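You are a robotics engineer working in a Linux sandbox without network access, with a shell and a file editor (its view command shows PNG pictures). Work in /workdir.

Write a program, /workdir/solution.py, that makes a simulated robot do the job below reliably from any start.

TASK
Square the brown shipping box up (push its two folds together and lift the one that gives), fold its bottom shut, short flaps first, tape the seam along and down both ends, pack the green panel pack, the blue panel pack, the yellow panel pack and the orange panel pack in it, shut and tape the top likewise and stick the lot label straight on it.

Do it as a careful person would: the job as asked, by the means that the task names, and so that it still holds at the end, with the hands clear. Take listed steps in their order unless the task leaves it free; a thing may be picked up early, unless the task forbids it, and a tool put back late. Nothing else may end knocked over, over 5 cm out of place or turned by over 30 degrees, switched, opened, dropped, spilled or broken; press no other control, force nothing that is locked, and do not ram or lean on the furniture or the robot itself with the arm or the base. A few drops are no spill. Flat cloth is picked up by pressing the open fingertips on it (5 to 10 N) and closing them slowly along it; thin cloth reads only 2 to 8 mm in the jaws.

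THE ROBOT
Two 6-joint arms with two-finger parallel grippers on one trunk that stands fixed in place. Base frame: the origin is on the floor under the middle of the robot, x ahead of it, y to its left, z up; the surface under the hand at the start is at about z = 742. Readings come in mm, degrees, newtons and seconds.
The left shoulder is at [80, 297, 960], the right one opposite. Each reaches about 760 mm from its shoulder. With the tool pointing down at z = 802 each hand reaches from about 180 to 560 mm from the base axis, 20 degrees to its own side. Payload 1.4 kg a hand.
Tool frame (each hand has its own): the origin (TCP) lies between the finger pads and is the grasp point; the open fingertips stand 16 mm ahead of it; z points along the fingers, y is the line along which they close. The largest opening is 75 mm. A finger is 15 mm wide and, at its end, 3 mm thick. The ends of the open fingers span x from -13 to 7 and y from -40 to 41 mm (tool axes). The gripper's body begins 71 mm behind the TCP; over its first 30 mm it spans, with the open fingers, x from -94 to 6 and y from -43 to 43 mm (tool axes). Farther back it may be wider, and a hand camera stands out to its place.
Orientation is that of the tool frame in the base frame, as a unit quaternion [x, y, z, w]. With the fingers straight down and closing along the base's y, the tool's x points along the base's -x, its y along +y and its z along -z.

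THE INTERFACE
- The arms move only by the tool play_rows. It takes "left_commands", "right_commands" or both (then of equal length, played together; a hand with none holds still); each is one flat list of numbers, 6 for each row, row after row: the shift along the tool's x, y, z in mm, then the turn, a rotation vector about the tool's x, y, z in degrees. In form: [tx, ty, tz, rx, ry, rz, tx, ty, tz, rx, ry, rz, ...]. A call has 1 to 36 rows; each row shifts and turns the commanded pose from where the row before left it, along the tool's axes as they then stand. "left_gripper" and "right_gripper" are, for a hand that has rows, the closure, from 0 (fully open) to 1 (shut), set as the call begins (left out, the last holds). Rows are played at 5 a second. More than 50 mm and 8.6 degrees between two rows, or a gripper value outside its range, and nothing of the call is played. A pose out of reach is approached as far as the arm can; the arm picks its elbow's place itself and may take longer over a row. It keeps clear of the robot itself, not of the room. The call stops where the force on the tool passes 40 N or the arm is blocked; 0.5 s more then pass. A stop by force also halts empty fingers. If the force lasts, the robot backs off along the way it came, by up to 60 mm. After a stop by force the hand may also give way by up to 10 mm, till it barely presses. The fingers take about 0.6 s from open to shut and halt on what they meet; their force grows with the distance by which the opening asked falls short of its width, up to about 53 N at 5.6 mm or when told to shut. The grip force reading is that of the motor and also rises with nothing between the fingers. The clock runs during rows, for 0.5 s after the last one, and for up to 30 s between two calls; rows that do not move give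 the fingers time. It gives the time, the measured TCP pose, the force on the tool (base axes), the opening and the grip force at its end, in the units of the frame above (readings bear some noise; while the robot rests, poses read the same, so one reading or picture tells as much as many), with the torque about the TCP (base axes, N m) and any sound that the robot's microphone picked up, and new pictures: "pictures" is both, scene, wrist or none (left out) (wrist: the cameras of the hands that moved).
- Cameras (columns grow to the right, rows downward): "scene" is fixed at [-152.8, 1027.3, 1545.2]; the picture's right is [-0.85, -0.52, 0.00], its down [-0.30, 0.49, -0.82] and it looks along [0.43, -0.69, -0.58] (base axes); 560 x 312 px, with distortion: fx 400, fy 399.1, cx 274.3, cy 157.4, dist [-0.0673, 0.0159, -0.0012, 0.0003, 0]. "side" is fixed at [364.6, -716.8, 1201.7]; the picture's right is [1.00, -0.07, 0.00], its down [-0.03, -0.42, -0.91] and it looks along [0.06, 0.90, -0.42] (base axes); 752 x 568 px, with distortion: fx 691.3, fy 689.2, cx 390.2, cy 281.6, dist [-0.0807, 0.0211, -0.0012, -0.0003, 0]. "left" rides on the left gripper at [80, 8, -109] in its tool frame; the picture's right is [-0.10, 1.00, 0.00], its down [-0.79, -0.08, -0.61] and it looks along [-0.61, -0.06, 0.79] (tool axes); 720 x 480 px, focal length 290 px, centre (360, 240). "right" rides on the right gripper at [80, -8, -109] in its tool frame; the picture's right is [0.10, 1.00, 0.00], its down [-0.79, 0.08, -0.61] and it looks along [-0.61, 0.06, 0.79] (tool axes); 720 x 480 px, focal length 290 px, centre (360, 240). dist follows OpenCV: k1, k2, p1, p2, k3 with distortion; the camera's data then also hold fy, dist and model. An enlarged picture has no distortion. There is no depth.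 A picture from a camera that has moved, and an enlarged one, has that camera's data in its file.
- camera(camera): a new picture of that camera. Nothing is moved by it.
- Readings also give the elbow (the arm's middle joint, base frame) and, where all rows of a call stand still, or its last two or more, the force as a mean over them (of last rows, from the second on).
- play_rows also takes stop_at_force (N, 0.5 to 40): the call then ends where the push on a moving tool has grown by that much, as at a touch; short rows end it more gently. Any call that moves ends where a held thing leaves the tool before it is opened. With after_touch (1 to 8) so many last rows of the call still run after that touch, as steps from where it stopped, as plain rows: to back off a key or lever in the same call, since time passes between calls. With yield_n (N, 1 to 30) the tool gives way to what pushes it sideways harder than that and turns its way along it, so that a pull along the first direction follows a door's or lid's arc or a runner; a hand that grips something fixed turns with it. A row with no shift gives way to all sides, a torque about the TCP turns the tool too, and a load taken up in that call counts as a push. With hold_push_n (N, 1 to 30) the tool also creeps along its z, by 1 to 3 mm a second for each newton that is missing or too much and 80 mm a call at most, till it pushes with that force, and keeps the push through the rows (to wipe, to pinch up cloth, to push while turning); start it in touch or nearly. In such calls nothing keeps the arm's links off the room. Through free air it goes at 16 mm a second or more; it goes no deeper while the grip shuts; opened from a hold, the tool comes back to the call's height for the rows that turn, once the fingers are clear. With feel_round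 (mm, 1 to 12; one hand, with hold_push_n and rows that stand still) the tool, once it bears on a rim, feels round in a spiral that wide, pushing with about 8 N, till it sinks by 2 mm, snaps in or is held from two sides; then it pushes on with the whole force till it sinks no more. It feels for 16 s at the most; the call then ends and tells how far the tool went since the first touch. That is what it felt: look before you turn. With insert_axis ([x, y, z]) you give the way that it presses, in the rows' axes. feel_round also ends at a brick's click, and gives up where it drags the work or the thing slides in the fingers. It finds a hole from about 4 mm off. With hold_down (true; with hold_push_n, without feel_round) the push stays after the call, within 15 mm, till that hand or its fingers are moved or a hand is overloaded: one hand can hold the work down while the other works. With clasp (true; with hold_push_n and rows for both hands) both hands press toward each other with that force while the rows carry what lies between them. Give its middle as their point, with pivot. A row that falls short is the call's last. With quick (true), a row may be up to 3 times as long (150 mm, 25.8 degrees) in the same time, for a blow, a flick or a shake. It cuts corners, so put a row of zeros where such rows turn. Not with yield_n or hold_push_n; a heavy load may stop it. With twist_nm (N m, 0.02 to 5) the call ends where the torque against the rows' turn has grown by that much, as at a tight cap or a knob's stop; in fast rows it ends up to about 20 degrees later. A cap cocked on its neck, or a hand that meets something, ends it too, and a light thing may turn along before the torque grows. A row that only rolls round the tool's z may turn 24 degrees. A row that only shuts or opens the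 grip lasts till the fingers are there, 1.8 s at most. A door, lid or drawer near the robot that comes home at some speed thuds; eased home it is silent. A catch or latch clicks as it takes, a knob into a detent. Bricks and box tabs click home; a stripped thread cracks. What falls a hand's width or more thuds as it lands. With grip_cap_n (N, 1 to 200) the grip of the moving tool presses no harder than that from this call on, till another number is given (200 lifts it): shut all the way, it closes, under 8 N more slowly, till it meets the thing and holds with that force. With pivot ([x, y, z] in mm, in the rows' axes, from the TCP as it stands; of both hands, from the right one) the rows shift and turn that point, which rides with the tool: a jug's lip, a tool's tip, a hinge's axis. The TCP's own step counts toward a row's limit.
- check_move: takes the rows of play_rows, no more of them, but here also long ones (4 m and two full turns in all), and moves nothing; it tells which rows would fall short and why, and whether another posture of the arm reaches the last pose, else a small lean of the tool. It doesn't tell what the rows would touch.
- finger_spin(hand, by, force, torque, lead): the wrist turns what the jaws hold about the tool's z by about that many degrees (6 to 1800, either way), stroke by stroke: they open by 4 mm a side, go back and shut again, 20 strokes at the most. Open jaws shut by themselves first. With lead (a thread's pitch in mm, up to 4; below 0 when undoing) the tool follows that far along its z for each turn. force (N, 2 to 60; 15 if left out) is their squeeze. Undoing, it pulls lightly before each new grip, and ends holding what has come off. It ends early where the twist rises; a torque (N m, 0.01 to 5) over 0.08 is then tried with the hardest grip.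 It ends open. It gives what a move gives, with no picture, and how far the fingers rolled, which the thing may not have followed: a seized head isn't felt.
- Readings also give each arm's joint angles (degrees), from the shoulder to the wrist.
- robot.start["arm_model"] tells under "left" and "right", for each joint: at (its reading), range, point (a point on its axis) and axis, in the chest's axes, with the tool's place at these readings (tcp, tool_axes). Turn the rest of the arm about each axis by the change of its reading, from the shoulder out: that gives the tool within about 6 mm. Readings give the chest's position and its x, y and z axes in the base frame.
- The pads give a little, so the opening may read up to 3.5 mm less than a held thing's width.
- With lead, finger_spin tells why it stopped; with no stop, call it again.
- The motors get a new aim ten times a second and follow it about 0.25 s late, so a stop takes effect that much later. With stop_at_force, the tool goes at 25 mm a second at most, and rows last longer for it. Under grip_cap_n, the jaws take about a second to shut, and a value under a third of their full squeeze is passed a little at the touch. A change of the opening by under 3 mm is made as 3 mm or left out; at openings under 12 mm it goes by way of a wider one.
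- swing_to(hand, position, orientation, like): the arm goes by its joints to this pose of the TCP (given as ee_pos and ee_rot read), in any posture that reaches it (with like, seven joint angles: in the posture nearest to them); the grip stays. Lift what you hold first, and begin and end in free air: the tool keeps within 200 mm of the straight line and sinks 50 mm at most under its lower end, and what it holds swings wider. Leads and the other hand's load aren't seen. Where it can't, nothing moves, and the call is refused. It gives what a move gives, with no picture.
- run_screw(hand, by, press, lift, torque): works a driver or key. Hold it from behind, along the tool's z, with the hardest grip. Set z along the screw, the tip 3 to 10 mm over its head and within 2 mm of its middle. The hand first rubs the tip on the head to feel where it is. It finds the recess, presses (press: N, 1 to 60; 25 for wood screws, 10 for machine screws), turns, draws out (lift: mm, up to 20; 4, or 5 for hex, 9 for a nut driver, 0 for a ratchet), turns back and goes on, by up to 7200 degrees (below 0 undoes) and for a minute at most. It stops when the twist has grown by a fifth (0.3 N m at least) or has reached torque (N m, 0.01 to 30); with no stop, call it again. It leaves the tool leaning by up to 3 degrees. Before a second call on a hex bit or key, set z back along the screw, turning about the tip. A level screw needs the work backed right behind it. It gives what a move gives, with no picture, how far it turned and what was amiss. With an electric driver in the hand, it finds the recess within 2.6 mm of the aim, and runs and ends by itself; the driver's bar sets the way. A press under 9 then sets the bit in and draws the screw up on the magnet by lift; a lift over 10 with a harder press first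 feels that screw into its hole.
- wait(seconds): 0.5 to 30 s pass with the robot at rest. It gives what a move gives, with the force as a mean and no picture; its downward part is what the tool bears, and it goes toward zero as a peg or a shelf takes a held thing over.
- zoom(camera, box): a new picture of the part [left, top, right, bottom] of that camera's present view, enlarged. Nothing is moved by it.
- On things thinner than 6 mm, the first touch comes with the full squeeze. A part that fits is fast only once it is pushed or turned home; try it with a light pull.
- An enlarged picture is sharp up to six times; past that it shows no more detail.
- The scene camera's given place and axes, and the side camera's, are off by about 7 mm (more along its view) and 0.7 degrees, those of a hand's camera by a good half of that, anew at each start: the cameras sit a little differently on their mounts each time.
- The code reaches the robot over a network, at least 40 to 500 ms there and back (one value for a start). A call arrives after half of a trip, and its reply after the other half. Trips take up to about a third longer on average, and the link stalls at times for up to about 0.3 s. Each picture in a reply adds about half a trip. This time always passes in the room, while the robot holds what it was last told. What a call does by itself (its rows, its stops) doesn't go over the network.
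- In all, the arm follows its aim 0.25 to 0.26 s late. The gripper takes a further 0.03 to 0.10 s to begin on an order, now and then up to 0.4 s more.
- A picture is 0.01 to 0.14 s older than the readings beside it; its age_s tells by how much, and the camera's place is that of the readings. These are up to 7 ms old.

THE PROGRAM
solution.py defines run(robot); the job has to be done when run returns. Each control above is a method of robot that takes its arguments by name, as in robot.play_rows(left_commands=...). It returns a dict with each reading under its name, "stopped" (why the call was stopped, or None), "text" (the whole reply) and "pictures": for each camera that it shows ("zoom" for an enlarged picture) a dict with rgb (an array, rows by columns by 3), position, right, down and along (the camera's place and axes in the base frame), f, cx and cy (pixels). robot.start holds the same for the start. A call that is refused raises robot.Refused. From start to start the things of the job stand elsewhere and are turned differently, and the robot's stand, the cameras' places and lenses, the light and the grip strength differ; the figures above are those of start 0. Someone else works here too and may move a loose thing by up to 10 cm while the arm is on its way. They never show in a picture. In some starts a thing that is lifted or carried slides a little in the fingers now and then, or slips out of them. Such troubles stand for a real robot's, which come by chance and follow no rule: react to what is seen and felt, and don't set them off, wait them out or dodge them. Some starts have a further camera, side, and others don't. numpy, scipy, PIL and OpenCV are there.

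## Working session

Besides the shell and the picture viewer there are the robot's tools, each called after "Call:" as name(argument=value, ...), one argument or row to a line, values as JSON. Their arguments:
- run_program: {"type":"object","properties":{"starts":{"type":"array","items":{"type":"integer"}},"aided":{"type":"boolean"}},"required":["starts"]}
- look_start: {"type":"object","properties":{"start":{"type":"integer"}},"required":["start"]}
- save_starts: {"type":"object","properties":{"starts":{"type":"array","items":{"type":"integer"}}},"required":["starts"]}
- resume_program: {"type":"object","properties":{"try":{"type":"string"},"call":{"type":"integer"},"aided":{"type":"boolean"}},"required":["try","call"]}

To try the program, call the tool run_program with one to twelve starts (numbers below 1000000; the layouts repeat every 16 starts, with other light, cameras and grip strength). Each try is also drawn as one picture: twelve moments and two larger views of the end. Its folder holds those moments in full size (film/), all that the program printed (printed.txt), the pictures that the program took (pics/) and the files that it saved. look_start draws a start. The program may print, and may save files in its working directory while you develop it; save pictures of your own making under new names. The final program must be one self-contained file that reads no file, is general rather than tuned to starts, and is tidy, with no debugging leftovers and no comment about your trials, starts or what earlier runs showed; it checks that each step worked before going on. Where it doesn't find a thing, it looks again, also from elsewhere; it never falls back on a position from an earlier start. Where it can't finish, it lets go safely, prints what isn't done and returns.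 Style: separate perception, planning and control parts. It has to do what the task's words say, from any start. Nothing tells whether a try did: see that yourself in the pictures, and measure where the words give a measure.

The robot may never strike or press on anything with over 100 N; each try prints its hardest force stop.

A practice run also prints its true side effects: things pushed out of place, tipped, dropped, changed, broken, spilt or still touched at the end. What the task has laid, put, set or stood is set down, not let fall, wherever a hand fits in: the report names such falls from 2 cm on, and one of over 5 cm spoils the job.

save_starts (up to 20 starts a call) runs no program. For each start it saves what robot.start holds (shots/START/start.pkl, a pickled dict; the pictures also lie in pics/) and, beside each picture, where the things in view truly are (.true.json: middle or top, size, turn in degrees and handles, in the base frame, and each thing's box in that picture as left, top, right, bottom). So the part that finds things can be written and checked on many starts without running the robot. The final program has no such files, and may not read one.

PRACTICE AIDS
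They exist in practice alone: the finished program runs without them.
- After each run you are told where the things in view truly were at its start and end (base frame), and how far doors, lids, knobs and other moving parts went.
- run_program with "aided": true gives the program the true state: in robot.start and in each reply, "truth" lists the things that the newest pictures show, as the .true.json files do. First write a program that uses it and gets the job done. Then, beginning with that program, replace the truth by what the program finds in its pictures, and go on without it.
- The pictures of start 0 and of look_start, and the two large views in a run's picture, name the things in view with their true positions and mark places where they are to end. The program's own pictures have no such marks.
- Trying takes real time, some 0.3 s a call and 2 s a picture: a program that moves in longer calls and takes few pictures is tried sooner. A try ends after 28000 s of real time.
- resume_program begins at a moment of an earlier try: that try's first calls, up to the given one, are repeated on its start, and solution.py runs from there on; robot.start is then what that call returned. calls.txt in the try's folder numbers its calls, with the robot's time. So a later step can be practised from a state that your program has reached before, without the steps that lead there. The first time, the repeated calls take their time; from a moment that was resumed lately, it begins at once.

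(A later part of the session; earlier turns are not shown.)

```bash
cd /workdir && ls -la . src dev tools
```

```text
.:
total 100
drwxr-xr-x 10 agent agent  4096 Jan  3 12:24 .
drwxr-xr-x 22 root  root   4096 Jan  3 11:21 ..
-rwxr-xr-x  1 agent agent   851 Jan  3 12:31 build.py
drwxr-xr-x  2 agent agent  4096 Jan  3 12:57 dev
drwxr-xr-x  2 agent agent  4096 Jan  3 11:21 pics
drwxr-xr-x 20 agent agent  4096 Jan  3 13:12 runs
drwxr-xr-x 38 agent agent  4096 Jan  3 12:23 shots
-rw-r--r--  1 agent agent 52606 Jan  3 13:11 solution.py
drwxr-xr-x  2 agent agent  4096 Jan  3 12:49 src
drwxr-xr-x  3 agent agent  4096 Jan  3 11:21 start0
drwxr-xr-x  2 agent agent  4096 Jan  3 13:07 tools
drwxr-xr-x  2 agent agent  4096 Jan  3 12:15 view

dev:
total 60
drwxr-xr-x  2 agent agent 4096 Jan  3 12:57 .
drwxr-xr-x 10 agent agent 4096 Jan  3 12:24 ..
-rw-r--r--  1 agent agent 1193 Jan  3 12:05 cal1.py
-rw-r--r--  1 agent agent  565 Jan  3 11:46 e1.py
-rw-r--r--  1 agent agent 1992 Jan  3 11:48 e2.py
-rw-r--r--  1 agent agent  672 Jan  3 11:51 e3.py
-rw-r--r--  1 agent agent 1338 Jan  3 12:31 e4.py
-rw-r--r--  1 agent agent 2259 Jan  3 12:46 e5.py
-rw-r--r--  1 agent agent 1386 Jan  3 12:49 e6.py
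-rw-r--r--  1 agent agent  549 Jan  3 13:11 e7.py
-rw-r--r--  1 agent agent  700 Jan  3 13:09 e8.py
-rw-r--r--  1 agent agent 5020 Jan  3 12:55 harness.py
-rw-r--r--  1 agent agent 8122 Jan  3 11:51 lib0.py

src:
total 52
drwxr-xr-x  2 agent agent 4096 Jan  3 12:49 .
drwxr-xr-x 10 agent agent 4096 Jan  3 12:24 ..
-rw-r--r--  1 agent agent 2882 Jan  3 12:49 10_geometry.py
-rw-r--r--  1 agent agent 4792 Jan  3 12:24 20_arm.py
-rw-r--r--  1 agent agent 2375 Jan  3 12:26 30_view.py
-rw-r--r--  1 agent agent 9949 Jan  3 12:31 40_calibration.py
-rw-r--r--  1 agent agent 5342 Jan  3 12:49 60_clearance.py
-rw-r--r--  1 agent agent 6703 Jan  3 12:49 70_control.py

tools:
total 52
drwxr-xr-x  2 agent agent 4096 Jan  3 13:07 .
drwxr-xr-x 10 agent agent 4096 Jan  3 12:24 ..
-rw-r--r--  1 agent agent 3647 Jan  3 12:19 anchor.py
-rw-r--r--  1 agent agent 2381 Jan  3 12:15 fitkin.py
-rw-r--r--  1 agent agent 2377 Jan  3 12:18 fitkin2.py
-rw-r--r--  1 agent agent 1070 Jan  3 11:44 kin.py
-rwxr-xr-x  1 agent agent  291 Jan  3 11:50 last.sh
-rw-r--r--  1 agent agent  368 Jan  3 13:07 layouts.py
-rw-r--r--  1 agent agent 2571 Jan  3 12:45 lib.py
-rw-r--r--  1 agent agent  670 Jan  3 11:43 montage.py
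-rw-r--r--  1 agent agent 1638 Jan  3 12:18 ortho.py
-rw-r--r--  1 agent agent 4889 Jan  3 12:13 sfm.py
```

```bash
cd /workdir && cat src/10_geometry.py src/20_arm.py src/30_view.py
```

```text
import itertools
import re

import cv2
import numpy as np
from scipy.spatial.distance import cdist
from scipy.spatial.transform import Rotation

# ======================================================================================
# Geometry (mm and degrees, base frame)
# ======================================================================================

EX, EY, EZ = np.eye(3)
HANDS = ('left', 'right')
SIDE = {'left': 1, 'right': -1}
OTHER = {'left': 'right', 'right': 'left'}
TABLE_Z = 740.0
MAT_Z = 742.0


class Failure(Exception):
    """A step cannot be completed."""


def vec(*values):
    return np.array(values, float)


def unit(v):
    v = np.asarray(v, float)
    return v / np.linalg.norm(v)


def cosd(a):
    return np.cos(np.radians(a))


def sind(a):
    return np.sin(np.radians(a))


def wrap(angle, period=360.0):
    return (angle + period / 2) % period - period / 2


def heading(v):
    return float(np.degrees(np.arctan2(v[1], v[0])))


def level(angle):
    """Horizontal unit vector with this heading."""
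    return vec(cosd(angle), sind(angle), 0)


def skew(v):
    """Cross-product matrix of one vector or of many."""
    v = np.asarray(v, float)
    m = np.zeros(v.shape + (3,))
    m[..., 0, 1], m[..., 0, 2], m[..., 1, 2] = -v[..., 2], v[..., 1], -v[..., 0]
    return m - np.swapaxes(m, -1, -2)


def from_rotvec(v):
    return cv2.Rodrigues(np.radians(np.asarray(v, float)))[0]


def to_rotvec(R):
    return np.degrees(cv2.Rodrigues(np.ascontiguousarray(R))[0].ravel())


def turn(axis, angle):
    return from_rotvec(unit(axis) * angle)


def axes(z, x):
    """Rotation with this z axis and an x axis as near to x as can be."""
    z = unit(z)
    x = unit(np.asarray(x, float) - z * (z @ x))
    return np.column_stack([x, np.cross(z, x), z])


DOWN = axes(-EZ, -EX)


class Pose:
    """A rigid frame; `a @ b` composes frames or maps points."""

    def __init__(self, p=(0, 0, 0), R=np.eye(3)):
        self.p, self.R = np.array(p, float), np.array(R, float)

    def __matmul__(self, other):
        if isinstance(other, Pose):
            return Pose(self.p + self.R @ other.p, self.R @ other.R)
        return np.asarray(other, float) @ self.R.T + self.p

    def inv(self):
        return Pose(-self.R.T @ self.p, self.R.T)

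    def moved(self, shift):
        return Pose(self.p + shift, self.R)

    def turned(self, axis, angle, about):
        R = turn(axis, angle)
        return Pose(about + R @ (self.p - about), R @ self.R)

    def blend(self, other, part):
        return Pose(self.p + (other.p - self.p) * part, self.R @ from_rotvec(to_rotvec(self.R.T @ other.R) * part))

    def gap(self, other):
        """Distance and angle to another frame."""
        return np.linalg.norm(other.p - self.p), np.linalg.norm(to_rotvec(self.R.T @ other.R))


def flat_pose(centre, yaw):
    return Pose(centre, turn(EZ, yaw))


# ======================================================================================
# Arm kinematics
# ======================================================================================

JOINT_RANGE = np.array([[-148, 173], [-88, 118], [2, 175], [-88, 88], [2, 178], [-118, 118]], float)
JOINT_FLEX = vec(0, .05, .03, .4, .6, .2)       # degrees per N m
JOINT_PLAY = vec(0, 0, 0, .1, .1, .06)          # degrees, taken up by gravity
UPPER_ARM, FOREARM, WRIST_LINK, HAND_LENGTH, HAND_OFFSET = 264.0, np.hypot(60, 245), 74.1, 166.25, 44.0
CAMERA_MOUNT = {
    'left': Pose((81.2, 9.15, -110.05), axes((-.6092, -.059, .7908), (-.0967, .9953, 0))),
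    'right': Pose((80.1, -7.85, -109.2), axes((-.6091, .0602, .7908), (.098, .9952, 0)))}


class Arm:
    """One arm: its nominal kinematics, and how far the real one departs from its readings."""

    def __init__(self, hand):
        self.hand, s = hand, SIDE[hand]
        self.side = s
        self.points = np.array([[60, 300 * s, 919.1], [80, 300 * s, 960], [80, 300 * s, 1224], [20, 300 * s, 1469],
                                [-19.5, 300 * s, 1543.1], [20, 264.8 * s, 1543.1]])
        self.axes = np.array([[0, 0, -s], [0, 1, 0], [0, 1, 0], [0, 1, 0], [-s, 0, 0], [0, 1, 0]], float)
        self.zero_tool = Pose((64, 133.8 * s, 1543.1), axes((0, -s, 0), EX))
        self.errors = np.zeros(15)      # joint offsets (6), base shift (3), camera shift (3), camera turn (3)

    def chain(self, q):
        """Nominal tool pose, and a point on and the direction of each joint's axis."""
        R, t, points, directions = np.eye(3), np.zeros(3), [], []
        for point, axis, angle in zip(self.points, self.axes, q):
            points.append(R @ point + t)
            directions.append(R @ axis)
            R = R @ from_rotvec(axis * angle)
            t = points[-1] - R @ point
        return Pose(t, R) @ self.zero_tool, np.array(points), np.array(directions)

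    def forward(self, q):
        return self.chain(q)[0]

    def inverse(self, pose):
        """Nominal joint angles (elbow up) and the arm's spare length; below 0 is out of reach."""
        s = self.side
        wrist = pose.p - HAND_OFFSET * pose.R[:, 0] - HAND_LENGTH * pose.R[:, 2] - vec(60, 300 * s, 960)
        azimuth = heading(wrist)
        x, _, z = (turn(EZ, -azimuth) @ pose.R).T
        pitch = np.degrees(np.arctan2(z[0], z[2]))
        pitch += 360 * (pitch < -70)
        out = np.hypot(wrist[0], wrist[1]) - 20 - WRIST_LINK * sind(pitch)
        up = wrist[2] - WRIST_LINK * cosd(pitch)
        span = np.hypot(out, up)
        bend = np.arccos(np.clip((span ** 2 - UPPER_ARM ** 2 - FOREARM ** 2) / (2 * UPPER_ARM * FOREARM), -1, 1))
        shoulder = np.degrees(np.arctan2(out, up) - np.arctan2(FOREARM * np.sin(bend), UPPER_ARM + FOREARM * np.cos(bend)))
        elbow = np.degrees(bend + np.arctan2(60, 245))
        x0 = vec(cosd(pitch), 0, -sind(pitch))
        q = vec(-s * azimuth, shoulder, elbow, pitch - shoulder - elbow, np.degrees(np.arccos(np.clip(-s * z[1], -1, 1))),
                -s * np.degrees(np.arctan2(np.cross(x0, x) @ z, x0 @ x)))
        return q, UPPER_ARM + FOREARM - span

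    def bend(self, q):
        """True minus read joint angles: offsets, and flex and play under the arm's own weight."""
        tool, points, directions = self.chain(q)
        wrist = tool @ (-HAND_OFFSET, 0, -HAND_LENGTH)
        centres = np.array([points[0], (points[1] + points[2]) / 2, (points[2] + points[3]) / 2, (points[3] + wrist) / 2,
                            wrist, tool @ (-36, 0, -91)])
        weights = vec(0, 12.2, 8.3, 4.5, 3.4, 4.9)
        lever = np.cumsum((weights[:, None] * centres)[::-1], 0)[::-1] - np.cumsum(weights[::-1])[::-1, None] * points
        torque = (lever[:, 0] * directions[:, 1] - lever[:, 1] * directions[:, 0]) / 1000
        return self.errors[:6] + JOINT_FLEX * torque + JOINT_PLAY * np.tanh(torque / .03)

    def correction(self, q):
        """The motion that takes anything read on the hand at these angles to its true place."""
        return self.forward(q + self.bend(q)).moved(self.errors[6:9]) @ self.forward(q).inv()

    def mount(self):
        nominal = CAMERA_MOUNT[self.hand]
        return Pose(nominal.p + self.errors[9:12], from_rotvec(self.errors[12:15]) @ nominal.R)

    def angles_for(self, pose):
        """Readings at which the tool truly has this pose, and their margin to the limits."""
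        q, spare = self.inverse(pose.moved(-self.errors[6:9]))
        q = q - self.bend(q)
        return q, min((q - JOINT_RANGE[:, 0]).min(), (JOINT_RANGE[:, 1] - q).min(), spare / 2)

    def command_for(self, pose):
        """The pose to ask for so that the tool truly comes to this one."""
        return self.correction(self.angles_for(pose)[0]).inv() @ pose


# ======================================================================================
# Perception: pictures
# ======================================================================================


class View:
    """A hand camera's picture, placed where that camera truly was."""

    def __init__(self, picture, arm, q, opening):
        self.rgb, self.arm, self.q, self.opening = picture['rgb'], arm, q, opening
        self.f, self.centre = picture['f'], vec(picture['cx'], picture['cy']) - .5
        self.read = Pose(picture['position'], axes(picture['along'], picture['right']))
        self.place()

    def place(self):
        """Applies the arm's present calibration."""
        self.tool = self.arm.correction(self.q) @ self.read @ CAMERA_MOUNT[self.arm.hand].inv()
        self.pose = self.tool @ self.arm.mount()

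    def project(self, points):
        """Pixels and depths of points."""
        d = (np.asarray(points, float) - self.pose.p) @ self.pose.R
        return self.centre + self.f * d[..., :2] / np.maximum(d[..., 2:], 1), d[..., 2]

    def rays(self, pixels):
        xy = (np.asarray(pixels, float) - self.centre) / self.f
        d = np.concatenate([xy, np.ones_like(xy[..., :1])], -1) @ self.pose.R.T
        return d / np.linalg.norm(d, axis=-1, keepdims=True)

    def on_level(self, pixels, z):
        """Where the pixels' rays meet the level z."""
        d = self.rays(pixels)
        return self.pose.p + d * (z - self.pose.p[2]) / np.minimum(d[..., 2:], -1e-3)

    def clear(self):
        """Mask of the pixels that the hand's own gripper does not cover."""
        mask = np.ones(self.rgb.shape[:2], np.uint8)
        half = self.opening / 2
        parts = [[(x, s * (half + y), z) for x, y, z in
                  ((11, -2, 19), (11, 7, 19), (-14, -2, 19), (-14, 7, 19), (-94, -2, -66), (9, -2, -66), (9, 26, -66), (-94, 26, -66))]
                 for s in (-1, 1)]
        parts.append([(x, y, z) for x in (-96, 10) for y in (-52, 52) for z in (-60, -125)])
        for part in parts:
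            pixels = self.project(self.tool @ np.array(part))[0]
            cv2.fillConvexPoly(mask, cv2.convexHull(np.clip(pixels, -9000, 9000).astype(np.int32)), 0)
        return mask

    def sample(self, image, pixels, interpolation=cv2.INTER_LINEAR):
        return cv2.remap(image, pixels.astype(np.float32), None, interpolation)
```

```bash
cd /workdir && cat src/70_control.py dev/harness.py build.py
```

```text
# ======================================================================================
# Control: moving the hands
# ======================================================================================

ROWS_PER_CALL = 36


class Rig:
    """Moves the hands by their true poses and keeps the latest readings."""

    def __init__(self, robot):
        self.robot, self.reading = robot, robot.start
        self.arms = {hand: Arm(hand) for hand in HANDS}
        self.aim = {hand: self.read_pose(hand) for hand in HANDS}
        self.loads = dict.fromkeys(HANDS)

    def read_pose(self, hand):
        return Pose(self.reading[hand + '_ee_pos'], Rotation.from_quat(self.reading[hand + '_ee_rot']).as_matrix())

    def angles(self, hand):
        return np.array(self.reading[hand + '_joint angles'])[[0, 1, 3, 4, 5, 6]]

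    def opening(self, hand):
        return self.reading[hand + '_width']

    def force(self, hand):
        return np.array(self.reading.get(hand + '_mean force') or self.reading[hand + '_force'])

    def tool(self, hand):
        """Where the tool truly is."""
        return self.arms[hand].correction(self.angles(hand)) @ self.read_pose(hand)

    def target(self, hand):
        """The true pose that the present command stands for."""
        arm = self.arms[hand]
        return arm.correction(arm.inverse(self.aim[hand])[0]) @ self.aim[hand]

    def look(self, hand):
        return View(self.robot.camera(camera=hand)['pictures'][hand], self.arms[hand], self.angles(hand), self.opening(hand))

    def play(self, commands, grips=None, **options):
        """Plays commanded poses, one a row; returns False where the robot stopped short."""
        count = max(map(len, commands.values()))
        commands = {hand: poses + poses[-1:] * (count - len(poses)) for hand, poses in commands.items()}
        for first in range(0, count, ROWS_PER_CALL):
            parts = {hand: [self.aim[hand]] + poses[first:first + ROWS_PER_CALL] for hand, poses in commands.items()}
            arguments = {hand + '_gripper': float(grip) for hand, grip in (grips or {}).items() if grip is not None}
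            for hand, poses in parts.items():
                steps = [a.inv() @ b for a, b in zip(poses, poses[1:])]
                arguments[hand + '_commands'] = [float(x) for step in steps for x in (*step.p, *to_rotvec(step.R))]
            self.reading = self.robot.play_rows(**arguments, **options)
            if self.reading['stopped']:
                self.aim.update({hand: self.aim_after_stop(hand, poses) for hand, poses in parts.items()})
                return False
            self.aim.update({hand: poses[-1] for hand, poses in parts.items()})
        return True

    def aim_after_stop(self, hand, poses):
        """A stop leaves the command on the rows' line, as far along as the tool got."""
        named = re.search(r'row (\d+)', self.reading['stopped'])
        last = min(int(named.group(1)), len(poses) - 1) if named else len(poses) - 1
        first = max(last - 3, 0) if named else 0
        line = [poses[i].blend(poses[i + 1], part) for i in range(first, last) for part in np.linspace(0, 1, 11)]
        now = self.read_pose(hand)
        return min(line[::-1] or poses[:1], key=lambda pose: np.hypot(*(pose.gap(now) * vec(1, 3))))

    def follow(self, paths, grips=None, step=30, spin=6, rest=0, **options):
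        """Leads the hands through their waypoints together, `step` mm and `spin` degrees a row at most."""
        at = {hand: self.target(hand) for hand in paths}
        commands = {hand: [] for hand in paths}
        for i in range(max(map(len, paths.values()))):
            to = {hand: path[min(i, len(path) - 1)] for hand, path in paths.items()}
            count = int(np.ceil(max(1, *(np.max(at[hand].gap(to[hand]) / vec(step, spin)) for hand in paths))))
            for hand in paths:
                commands[hand] += [self.arms[hand].command_for(at[hand].blend(to[hand], (k + 1) / count)) for k in range(count)]
            at = to
        return self.play({hand: poses + poses[-1:] * rest for hand, poses in commands.items()}, grips, **options)

    def move(self, hand, *waypoints, grip=None, **options):
        return self.follow({hand: waypoints}, {hand: grip}, **options)

    def shift(self, hand, by, **options):
        return self.move(hand, self.target(hand).moved(by), **options)

    def grip(self, hand, closure, rows=3, **options):
        return self.play({hand: [self.aim[hand]] * rows}, {hand: closure}, **options)

    def sweep(self, routes, grips=None, pace=1.0, **options):
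        """Leads the arms by their joints through lists of joint angles."""
        commands = {}
        for hand, route in routes.items():
            arm = self.arms[hand]
            commands[hand], at = [], arm.inverse(self.aim[hand])[0]
            for q in route:
                probe = [arm.forward(at + (q - at) * part) for part in np.linspace(0, 1, 21)]
                count = int(np.ceil(max(1, 20 * np.max([a.gap(b) / vec(42, 8) / pace for a, b in zip(probe, probe[1:])]))))
                commands[hand] += [arm.forward(at + (q - at) * (k + 1) / count) for k in range(count)]
                commands[hand] += commands[hand][-1:] * (q is not route[-1])
                at = q
        return self.play(commands, grips, **options)

    def body(self, hand, opening=None):
        return Body(self.arms[hand], self.opening(hand) if opening is None else opening, self.loads[hand])

    def space(self, hand, blocks):
        """What this hand has to keep clear of: the blocks and the other arm."""
        other = OTHER[hand]
        return Space(blocks, self.body(other).spheres(self.angles(other)))

    def travel(self, hand, pose, blocks, grip=None, pace=1.0):
        """Takes a hand through free air to a pose."""
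        arm = self.arms[hand]
        opening = max(self.opening(hand), 0 if grip is None else 75 * (1 - grip))
        route = find_route(self.body(hand, opening), self.space(hand, blocks), arm.inverse(self.aim[hand])[0], arm.angles_for(pose)[0])
        return self.sweep({hand: route}, {hand: grip}, pace)

    def settle(self, goals, tolerance=1.0, tries=3):
        """Nudges resting hands until they are truly at their goals."""
        for _ in range(tries):
            off = {hand: goal for hand, goal in goals.items() if np.max(self.tool(hand).gap(goal) / vec(1, .7)) > tolerance}
            if not off:
                break
            nudged = {}
            for hand, goal in off.items():
                tool, target = self.tool(hand), self.target(hand)
                nudged[hand] = [Pose(target.p + goal.p - tool.p, goal.R @ tool.R.T @ target.R)]
            self.follow(nudged)


# ---------------------------------------------------------------- development harness
import pickle, time, traceback
np.set_printoptions(precision=1, suppress=True, linewidth=200)
KNOWN={0:{'left':[0.41,-0.23,-0.07,-4.66,1.24,-3.95,-18.8,-5.4,1.0,-1.3,-5.22,1.44,-0.39,0.32,0.19],
          'right':[0.46,-0.13,-0.35,3.17,1.71,-2.48,10.6,2.4,-3.6,3.74,-1.21,0.7,0.34,0.01,0]}}
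class Spy:
    def __init__(s,robot):
        s.r=robot; s.start=robot.start; s.n=0; s.log=[]; s.truth={}; s.cams={}; s.mem={}; s.rig=None; s.pics=True
        if RESUME: s.n=RESUME['n']; s.truth=RESUME['truth']; s.mem=pickle.loads(RESUME['mem'])
        s.note(robot.start,'start',{})
    def note(s,r,what,kw):
        for t in r.get('truth') or []: s.truth[t['name'].replace('brown shipping ','')]=t
        s.cams.update(r.get('pictures') or {})
        e={k:v for k,v in r.items() if k!='truth'}; e.update(n=s.n,what=what,truth=dict(s.truth),args={k:v for k,v in kw.items() if 'commands' not in k})
        if not s.pics: e.pop('pictures',None)
        s.log.append(e)
    def snap(s):
        if s.rig:
            g=s.rig; s.log[-1].update(aim={h:(p.p,p.R) for h,p in g.aim.items()},errors={h:a.errors.copy() for h,a in g.arms.items()},
                read={k:v for k,v in g.reading.items() if k not in('pictures','truth')},mem=pickle.dumps(s.mem))
    def __getattr__(s,name):
        def f(**kw):
            s.snap(); r=getattr(s.r,name)(**kw); s.n+=1; s.note(r,name,kw)
            if r.get('stopped'): print('  STOP',s.n,r['stopped'][:110])
            m=re.search(r'[^.\n]*\b(sound|heard|click|thud|crack|rasp|tear)[^.\n]*',r.get('text',''),re.I)
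            if m: print('  SOUND',s.n,m.group(0)[:120])
            return r
        return f
    def save(s): s.snap(); pickle.dump(s.log,open('log.pkl','wb'))
class Dev(Rig):
    def __init__(s,spy):
        if RESUME: spy.start=RESUME['read']
        Rig.__init__(s,spy); spy.rig=s; s.T=spy.truth; s.mem=spy.mem
        if RESUME:
            s.aim={h:Pose(*p) for h,p in RESUME['aim'].items()}
            for h in HANDS: s.arms[h].errors=np.array(RESUME['errors'][h])
    def known(s,k=0):
        for h in HANDS: s.arms[h].errors=np.array(KNOWN[k][h],float)
    def play(s,commands,grips=None,**o):
        for h,ps in commands.items():
            qs=[s.arms[h].inverse(p) for p in ps]
            ms=[min((q-JOINT_RANGE[:,0]).min(),(JOINT_RANGE[:,1]-q).min(),sp/2) for q,sp in qs]; k=int(np.argmin(ms))
            if ms[k]<0: print('  UNREACH',h,k,len(ps),ps[k].p,qs[k][0],round(ms[k],1))
        return Rig.play(s,commands,grips,**o)
    def jump(s,grips=None,**routes):
        return s.sweep({h:[s.arms[h].angles_for(p)[0] for p in (r if isinstance(r,(list,tuple)) else [r])] for h,r in routes.items()},grips)
    def cam(s,c='side'): return s.robot.camera(camera=c)['pictures'][c]
    def zoom_at(s,c,p,half):
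        if c in HANDS:
            v=s.look(c); (u,w),z=v.project(p); cam=s.robot.cams[c]
        else:
            cam=s.robot.cams[c] if c in s.robot.cams else s.cam(c)
            d=np.asarray(p,float)-cam['position']; z=d@cam['along']; u,w=cam['cx']+cam['f']*(d@cam['right'])/z,cam['cy']+cam['f']*(d@cam['down'])/z
        r=cam['f']*half/z; H,W=cam['rgb'].shape[:2]; h=r*H/W
        return s.robot.zoom(camera=c,box=[int(x) for x in(max(0,u-r),max(0,w-h),min(W,u+r),min(H,w+h))])
    def show(s,tag='',hands=HANDS):
        o=f'[{s.robot.n}] t={s.reading["time"]} {tag}'
        for h in hands: o+=f' | {h[0]} {s.tool(h).p} lag{s.target(h).p-s.tool(h).p} F{s.force(h)} w{s.opening(h)}'
        print(o)
    def state(s,tag=''):
        short=lambda k:''.join(w[0].upper() if w in('top','bottom') else w[0] for w in k.split()[1:] if w!='flap')
        b=s.T['box']
        print(f'   [{s.robot.n}]',tag,' '.join(f"{short(k)}{t['now']:.0f}" for k,t in sorted(s.T.items(),key=lambda kt:short(kt[0])[::-1]) if 'now' in t and k.startswith('box')),b['centre'],b['yaw'],b['tilt'])
    def blocks(s,*skip):
        out=[Block(Pose((s.mem.get('card',640)+95,100,885),turn(EY,31)),(12,460,340))]
        for k,t in s.T.items():
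            if k.startswith('box') or 'size' not in t or 'centre' not in t or any(w in k for w in skip): continue
            out.append(Block(flat_pose(t['centre'],t['yaw']),t['size']))
        return out
    def flat(s):
        t=s.T['box']; return flat_pose((*t['centre'][:2],742),t['yaw'])
def tip(p,R,off=(0,0,16)): return Pose(np.asarray(p,float)-R@np.array(off,float),R)
def lean(toward,angle,x):
    """tool pointing down, its tip leaning toward `toward` by angle"""
    return axes(-EZ*cosd(angle)+unit(toward)*sind(angle),x)
def run(robot):
    spy=Spy(robot)
    try: main(Dev(spy))
    except Exception: traceback.print_exc(); print(traceback.format_exc())
    finally: spy.save()
def clasp(h,C,f,pitch,al=30,half=110,sg=1):
    a=np.cross(EZ,f); n=-SIDE[h]*a; d=f*sind(pitch)+EZ*cosd(pitch)
    return tip(C-n*half,axes(n*cosd(al)+d*sind(al),sg*d),(-10 if sg>0 else 5,0,16))
def both(fn): return {h:fn(h) for h in HANDS}
#!/usr/bin/env python3
# build.py [RUNNO[_start]:CALL] files...   -> solution.py = src/* + dev/harness.py + files, with the state of that moment embedded
import sys,glob,pickle,os
a=sys.argv[1:]; head='RESUME=None\n'
if ':' in a[0]:
    run,call=a.pop(0).split(':'); run,_,st=run.partition('_'); d=glob.glob(f'/workdir/runs/{int(run):03d}_start{st or "*"}')[0]
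    log=pickle.load(open(d+'/log.pkl','rb')); e=[x for x in log if x['n']==int(call)][0]
    head='import pickle\nRESUME=pickle.loads(%r)\n'%pickle.dumps({k:e[k] for k in('n','aim','errors','read','mem','truth')})
    print('resume',os.path.basename(d),call,e['what'])
src=sorted(glob.glob('/workdir/src/*.py'))
open('/workdir/solution.py','w').write(head+''.join(open(f).read() for f in src+['/workdir/dev/harness.py']+a))
compile(open('/workdir/solution.py').read(),'solution.py','exec')
```

```bash
cd /workdir && cat dev/e5.py dev/e6.py dev/e7.py dev/e8.py; cat tools/lib.py tools/last.sh tools/layouts.py; cat src/60_clearance.py
```

```text
def main(g):
    g.known(); B=g.flat(); O=B.p; u,v=B.R[:,0],B.R[:,1]
    Rl=turn(u,12)@lean(u,45,-v)
    R=lambda t: lean(-u,t,-v)
    g.jump(left=tip(O-u*125+EZ*100,Rl),right=tip(O+u*272+EZ*120,R(25)),grips={'left':1,'right':1})
    g.follow({'left':[tip(O-u*125+EZ*25,Rl)],'right':[tip(O+u*272+EZ*25,R(25))]})
    g.move('left',tip(O-u*125-EZ*15,Rl),step=5,stop_at_force=4)
    g.move('right',tip(O+u*272-EZ*15,R(25)),step=5,stop_at_force=4)
    print('tip z',[(g.tool(h)@(0,0,16))[2] for h in HANDS])
    g.follow({'left':[tip(O-u*110+EZ*0,Rl)],'right':[tip(O+u*245+EZ*5,R(25))]},step=4); g.show('pinch')
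    H=O+u*110+EZ*3
    def arc(a,r=135,s=0): return tip(H+u*s+r*(u*cosd(a)+EZ*sind(a)),R(25+min(a,90)/6))
    g.move('right',*[arc(x) for x in np.arange(2.5,80.1,2.5)]); g.cam(); g.show(80); g.state()
    S=100
    g.follow({'left':[tip(O+u*(S-110)+EZ*3,Rl)],'right':[arc(80,135,S)]},step=8); g.cam(); g.show('shift'); g.state()
    g.move('right',*[arc(x,135,S) for x in np.arange(82.5,105.1,2.5)],arc(105,125,S)); g.cam(); g.state()
    g.shift('left',-u*25+EZ*10,step=6); g.jump(left=Pose((330,330,900),turn(u,12)@DOWN))
    g.move('right',*[arc(x,125,S) for x in np.arange(108,147.1,3)]); g.cam(); g.show(147); g.state()
    g.move('right',*[arc(x,140,S) for x in np.arange(144,100,-4)]); g.cam(); g.show('back'); g.state()
    g.shift('right',u*50+EZ*30); g.cam(); g.state('free')
    B=g.flat(); u,v=B.R[:,0],B.R[:,1]; C=B.p+EZ*77
    g.jump(left=clasp('left',C+EZ*40,v,125,half=150),right=clasp('right',C+EZ*40,v,125,half=150),grips={'left':0,'right':0})
    g.follow(both(lambda h:[clasp(h,C,v,125,half=125)])); g.cam(); g.state()
    g.follow(both(lambda h:[clasp(h,C,v,125,half=98)]),step=4); g.cam(); g.show('clasp'); g.state()
    C2=vec(400,0,905)
    g.follow(both(lambda h:[clasp(h,C+EZ*25,v,125,half=98),clasp(h,C2,EX,135,half=98)]),step=12); g.cam(); g.show('lift'); g.state()
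    g.follow(both(lambda h:[clasp(h,C2,EX,p,half=98) for p in range(140,216,5)]),step=12); g.cam(); g.show('roll'); g.state()
    g.follow(both(lambda h:[clasp(h,C2-EZ*39,EX,215,half=98)]),step=6); g.cam(); g.show('down'); g.state()
    g.follow(both(lambda h:[clasp(h,C2-EZ*39,EX,215,half=135)]),step=6); g.cam(); g.cam('scene'); g.show('free'); g.state()
def main(g):
    B=g.flat(); O=B.p; u,v=B.R[:,0],B.R[:,1]
    R=lean(-u,40,-v); H=O+u*110+EZ*3
    def arc(a,r): return tip(H+r*(u*cosd(a)+EZ*sind(a)),R)
    g.shift('right',-EZ*15+u*8,step=4); g.cam(); g.show('more'); g.state()
    g.robot.wait(seconds=4); g.cam(); g.state()
    g.move('right',arc(135,150),*[arc(x,165) for x in np.arange(130,104,-5)],arc(100,185),step=8); g.cam(); g.show('back'); g.state()
    g.shift('right',u*60+EZ*20); g.cam(); g.state('free')
    B=g.flat(); u,v=B.R[:,0],B.R[:,1]; C=B.p+EZ*77
    tube=Block(flat_pose(C,heading(u)),(245,255,158))
    for h in HANDS: g.travel(h,clasp(h,C+EZ*10,v,128,half=150),g.blocks()+[tube],grip=0)
    g.follow(both(lambda h:[clasp(h,C,v,128,half=125)])); g.cam(); g.state()
    g.follow(both(lambda h:[clasp(h,C,v,128,half=98)]),step=4); g.cam(); g.show('clasp'); g.state()
    C2=vec(380,0,905)
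    g.follow(both(lambda h:[clasp(h,C+EZ*25,v,128,half=98),clasp(h,C2,EX,138,half=98)]),step=12); g.cam(); g.show('lift'); g.state()
    g.follow(both(lambda h:[clasp(h,C2,EX,p,half=98) for p in range(143,219,5)]),step=12); g.cam(); g.show('roll'); g.state()
    g.follow(both(lambda h:[clasp(h,C2-EZ*39,EX,218,half=98)]),step=6); g.cam(); g.show('down'); g.state()
    g.follow(both(lambda h:[clasp(h,C2-EZ*39,EX,218,half=112),clasp(h,C2-EZ*39,EX,205,half=135)]),step=6); g.cam(); g.cam('scene'); g.show('free'); g.state()
def main(g):
    def rep(t):
        g.cam(); g.show(t); g.state()
    al=38
    cl=lambda h,C,f,p,half: clasp(h,C,f,p,al,half,-1)
    B=g.flat(); u,v=B.R[:,0],B.R[:,1]; C=B.p+EZ*77
    go=lambda d,half,**k: g.follow(both(lambda h:[cl(h,C+d,v,122,half)]),**k)
    go(-v*25,92,step=5); rep('slide x'); go(0*v,92,step=5)
    for k,gr in enumerate((0,0,1)):
        go(0*v,125,step=8,grips={h:gr for h in HANDS}); go(0*v,92,step=6)
        for z in (5,12,30):
            go(EZ*z,92,step=4); g.cam(); g.state(f'try {k} z{z}')
        go(0*v,92,step=6)
def main(g):
    B=g.flat(); O=B.p; u,v=B.R[:,0],B.R[:,1]; Q=O-u*35+EZ*10
    for name,R,off,gr in (('+x 38 open',lean(v,38,-v),(5,0,16),.5),('+x 38 shut',lean(v,38,-v),(5,0,16),1),('side 38',lean(v,38,-u),(0,0,16),1),('+x 52',lean(v,52,-v),(5,0,16),1)):
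        g.travel('left',tip(Q+EZ*30,R,off),g.blocks(),grip=gr)
        g.move('left',tip(Q-EZ*25,R,off),step=8,rest=2); out=[g.force('left'),(g.tool('left')@off)[2].round(1)]
        for w in (u*35,-u*35):
            g.move('left',tip(Q-EZ*25+w,R,off),step=10,rest=2); out.append(g.force('left')); out.append(round((g.target('left').p-g.tool('left').p)@unit(w),1))
        print(name,*out); g.move('left',tip(Q-EZ*25,R,off),tip(Q+EZ*30,R,off))
# offline helpers: exec the src modules, load logs, build Views
import glob,pickle,sys,os,json
RESUME=None
for _f in sorted(glob.glob('/workdir/src/*.py')): exec(compile(open(_f).read(),_f,'exec'))
exec(open('/workdir/dev/harness.py').read())
from PIL import Image
def load(run,start='*'):
    return pickle.load(open(glob.glob(f'/workdir/runs/{int(run):03d}_start{start}')[0]+'/log.pkl','rb'))
def arms_of(errors):
    arms={h:Arm(h) for h in HANDS}
    for h in HANDS: arms[h].errors=np.array(errors[h],float)
    return arms
def views_of(log,arms=None):
    """{call: View} for hand pictures and their zooms"""
    arms=arms or arms_of(log[-1]['errors']); out={}; last=None
    for k,e in enumerate(log):
        if 'left_joint angles' in e: last=e
        elif last is None: last=e['read']
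        for c,p in (e.get('pictures') or {}).items():
            h=c if c in HANDS else None
            if c=='zoom':
                h=[h for h in HANDS if np.linalg.norm(np.array(p['position'])-last[h+'_ee_pos'])<150]; h=h[0] if h else None
            if h: out[(e.get('n',k),c)]=View(p,arms[h],np.array(last[h+'_joint angles'])[[0,1,3,4,5,6]],last[h+'_width'])
    return out
def ortho(view,frame,xr,yr,res=.5):
    xs=np.arange(*xr,res); ys=np.arange(yr[1],yr[0],-res); X,Y=np.meshgrid(xs,ys)
    px,d=view.project(frame@np.stack([X,Y,0*X],-1)); px[d<5]=-10
    return view.sample(view.rgb,px)
def grid(img,xr,yr,res=.5,step=20):
    img=img.copy()
    for x in range(int(np.ceil(xr[0]/step))*step,int(xr[1]),step):
        c=int((x-xr[0])/res); img[::3,c]=(0,255,255); cv2.putText(img,str(x),(c+1,10),0,.33,(255,255,0))
    for y in range(int(np.ceil(yr[0]/step))*step,int(yr[1]),step):
        r=int((yr[1]-y)/res)-1; img[r,::3]=(0,255,255); cv2.putText(img,str(y),(0,r-1),0,.33,(255,255,0))
    return img
def sheet(imgs,cols,out='/workdir/view/m.png',w=None):
    if w: imgs=[cv2.resize(i,(w,int(i.shape[0]*w/i.shape[1])),interpolation=cv2.INTER_AREA) for i in imgs]
    imgs=[np.dstack([i]*3) if i.ndim==2 else i for i in imgs]
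    H=max(i.shape[0] for i in imgs); W=max(i.shape[1] for i in imgs); rows=-(-len(imgs)//cols)
    M=np.zeros((H*rows,W*cols,3),np.uint8)
    for k,i in enumerate(imgs): M[H*(k//cols):H*(k//cols)+i.shape[0],W*(k%cols):W*(k%cols)+i.shape[1]]=i
    Image.fromarray(M).save(out)
def triangulate(pairs):
    A=np.zeros((3,3)); b=np.zeros(3)
    for v,px in pairs:
        d=v.rays(px); P=np.eye(3)-np.outer(d,d); A+=P; b+=P@v.pose.p
    p=np.linalg.solve(A,b); return p,[round(float(np.linalg.norm(v.project(p)[0]-px)),1) for v,px in pairs]
#!/bin/bash
# last.sh pattern cols width [first] [count] : montage of the newest run's pictures
d=${RUN:-$(ls -d /workdir/runs/*/ | tail -1)}
python3 /workdir/tools/montage.py /workdir/view/m.png $2 $3 $(ls $d/pics/*.png | grep -v '/000_' | grep -E "$1" | tail -n +${4:-1} | head -${5:-24})
import json,glob
def layout(s):
    T={}
    for f in glob.glob(f'/workdir/shots/{s}/pics/*.true.json'):
        d=json.load(open(f))
        for t in (d if isinstance(d,list) else d['things']): T[t['name'].replace('brown shipping ','')]=t
    return T
def full(s):
    T={}
    for k in [s]+[k for k in range(116,136) if k%16==s%16]: T.update(layout(k))
    return T
# ======================================================================================
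# Planning: clearance and free routes
# ======================================================================================

ROUTE_MARGIN = 22.0


class Block:
    """A box-shaped obstacle."""

    def __init__(self, pose, size):
        self.pose, self.half = pose, np.asarray(size, float) / 2

    def corners(self):
        return self.pose @ (self.half * np.array(list(itertools.product((-1, 1), repeat=3))))


FURNITURE = [Block(Pose((500, 0, TABLE_Z - 100)), (1400, 2400, 200)), Block(Pose((-20, 0, 870)), (300, 860, 60))]


def hand_spheres(opening):
    """The hand as spheres (x, y, z, radius) in the tool frame."""
    layers = ((12, (-9, 3), 4), (2, (-19, -8, 2), 5), (-12, (-31, -15, 0), 7), (-28, (-45, -24, -3), 9),
              (-44, (-60, -42, -23, -5), 11), (-58, (-76, -53, -30, -7), 13))
    fingers = [(x, side * (opening / 2 + .9 * r), z, r) for side in (-1, 1) for z, xs, r in layers for x in xs]
    body = [(x, y, -86, 19) for x in (-78, -55, -33, -10) for y in (-27, 0, 27)] + [(-44, 0, z, 34) for z in (-118, -142, -166)]
    camera = [(x, 0, -114, 10) for x in (10, 26, 42, 58)] + [(82, 0, -112, 22)]
    return np.array(fingers + body + camera, float)


class Body:
    """An arm with its hand, and with what that holds, as spheres."""

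    def __init__(self, arm, opening, load=None):
        self.arm = arm
        self.hand = hand_spheres(opening) if load is None else np.vstack([hand_spheres(opening), load])
        self.radii = np.r_[self.hand[:, 3], [36] * 4, [33] * 7, [45] * 7]

    def centres(self, q):
        tool, points, directions = self.arm.chain(q + self.arm.errors[:6])
        wrist = tool @ (-HAND_OFFSET, 0, -HAND_LENGTH)
        forearm = turn(directions[2], np.degrees(np.arctan2(60, 245))) @ (points[3] - points[2]) * 245 / FOREARM
        return self.arm.errors[6:9] + np.vstack([
            tool @ self.hand[:, :3], wrist + np.outer((50, 72), unit(points[4] - wrist)),
            points[3] + np.outer((-10, 10), directions[3]), points[3] - np.outer(np.linspace(.12, 1, 7), forearm),
            points[1] + np.outer(np.linspace(0, 1, 7), points[2] - points[1])])

    def spheres(self, q):
        return np.column_stack([self.centres(q), self.radii])


class Space:
    """What a moving arm has to keep clear of: blocks, and spheres of the other arm."""

    def __init__(self, blocks, spheres=None):
        blocks = FURNITURE + list(blocks)
        self.R, self.half = np.array([b.pose.R for b in blocks]), np.array([b.half for b in blocks])[:, None]
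        self.origin = np.array([b.pose.p @ b.pose.R for b in blocks])[:, None]
        self.spheres = spheres

    def gaps(self, spheres):
        """Each sphere's distance to the nearest obstacle."""
        out = np.abs(spheres[:, :3] @ self.R - self.origin) - self.half
        gaps = (np.linalg.norm(np.maximum(out, 0), axis=2) + np.minimum(out.max(2), 0)).min(0)
        if self.spheres is not None:
            gaps = np.minimum(gaps, (cdist(spheres[:, :3], self.spheres[:, :3]) - self.spheres[:, 3]).min(1))
        return gaps - spheres[:, 3]

    def clearance(self, body, q):
        return self.gaps(body.spheres(q)).min()


def find_route(body, space, start, goal):
    """Joint angles to pass, in straight joint moves, so as to get from start to goal untouched."""
    ends = [(s[:, :3], space.gaps(s) - 2) for s in (body.spheres(start), body.spheres(goal))]
    weights = vec(7, 7, 6, 4, 3, 2)       # rough mm per degree

    def free(q):
        spheres = body.spheres(q)
        needs = [gaps + .25 * np.linalg.norm(spheres[:, :3] - centres, axis=1) for centres, gaps in ends]
        return (space.gaps(spheres) >= np.minimum(np.minimum(*needs), ROUTE_MARGIN)).all()

    def passable(a, b):
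        count = int(np.linalg.norm((b - a) * weights) / 14) + 1
        order = np.argsort(np.arange(count) * .618 % 1)[::-1]
        return all(free(a + (b - a) * (k + .5) / count) for k in order)

    def shortened(route):
        if len(route) < 3:
            return route
        skip = next(k for k in range(len(route) - 1, 0, -1) if k == 1 or passable(route[0], route[k]))
        return route[:1] + shortened(route[skip:])

    if passable(start, goal):
        return [goal]
    random = np.random.default_rng(0)
    trees = [[[start]], [[goal]]]
    for attempt in range(2500):
        grown, other = trees[attempt % 2], trees[1 - attempt % 2]
        spread = vec(15, 20, 20, 25, 25, 25) * random.uniform(.2, 1 + attempt / 300)
        aim = np.clip(start + (goal - start) * random.random() + spread * random.normal(size=6), *(JOINT_RANGE + (4, -4)).T)
        branch = min(grown, key=lambda b: np.linalg.norm((b[-1] - aim) * weights))
        new = branch[-1] + (aim - branch[-1]) * min(1, random.uniform(40, 200) / np.linalg.norm((aim - branch[-1]) * weights))
        if not (free(new) and passable(branch[-1], new)):
            continue
        grown.append(branch + [new])
        for meeting in (other[0], min(other, key=lambda b: np.linalg.norm((b[-1] - new) * weights))):
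            if passable(new, meeting[-1]):
                route = grown[-1] + meeting[::-1]
                return shortened(route[::-1] if attempt % 2 else route)[1:]
    raise Failure('no free way for the %s arm' % body.arm.hand)
```

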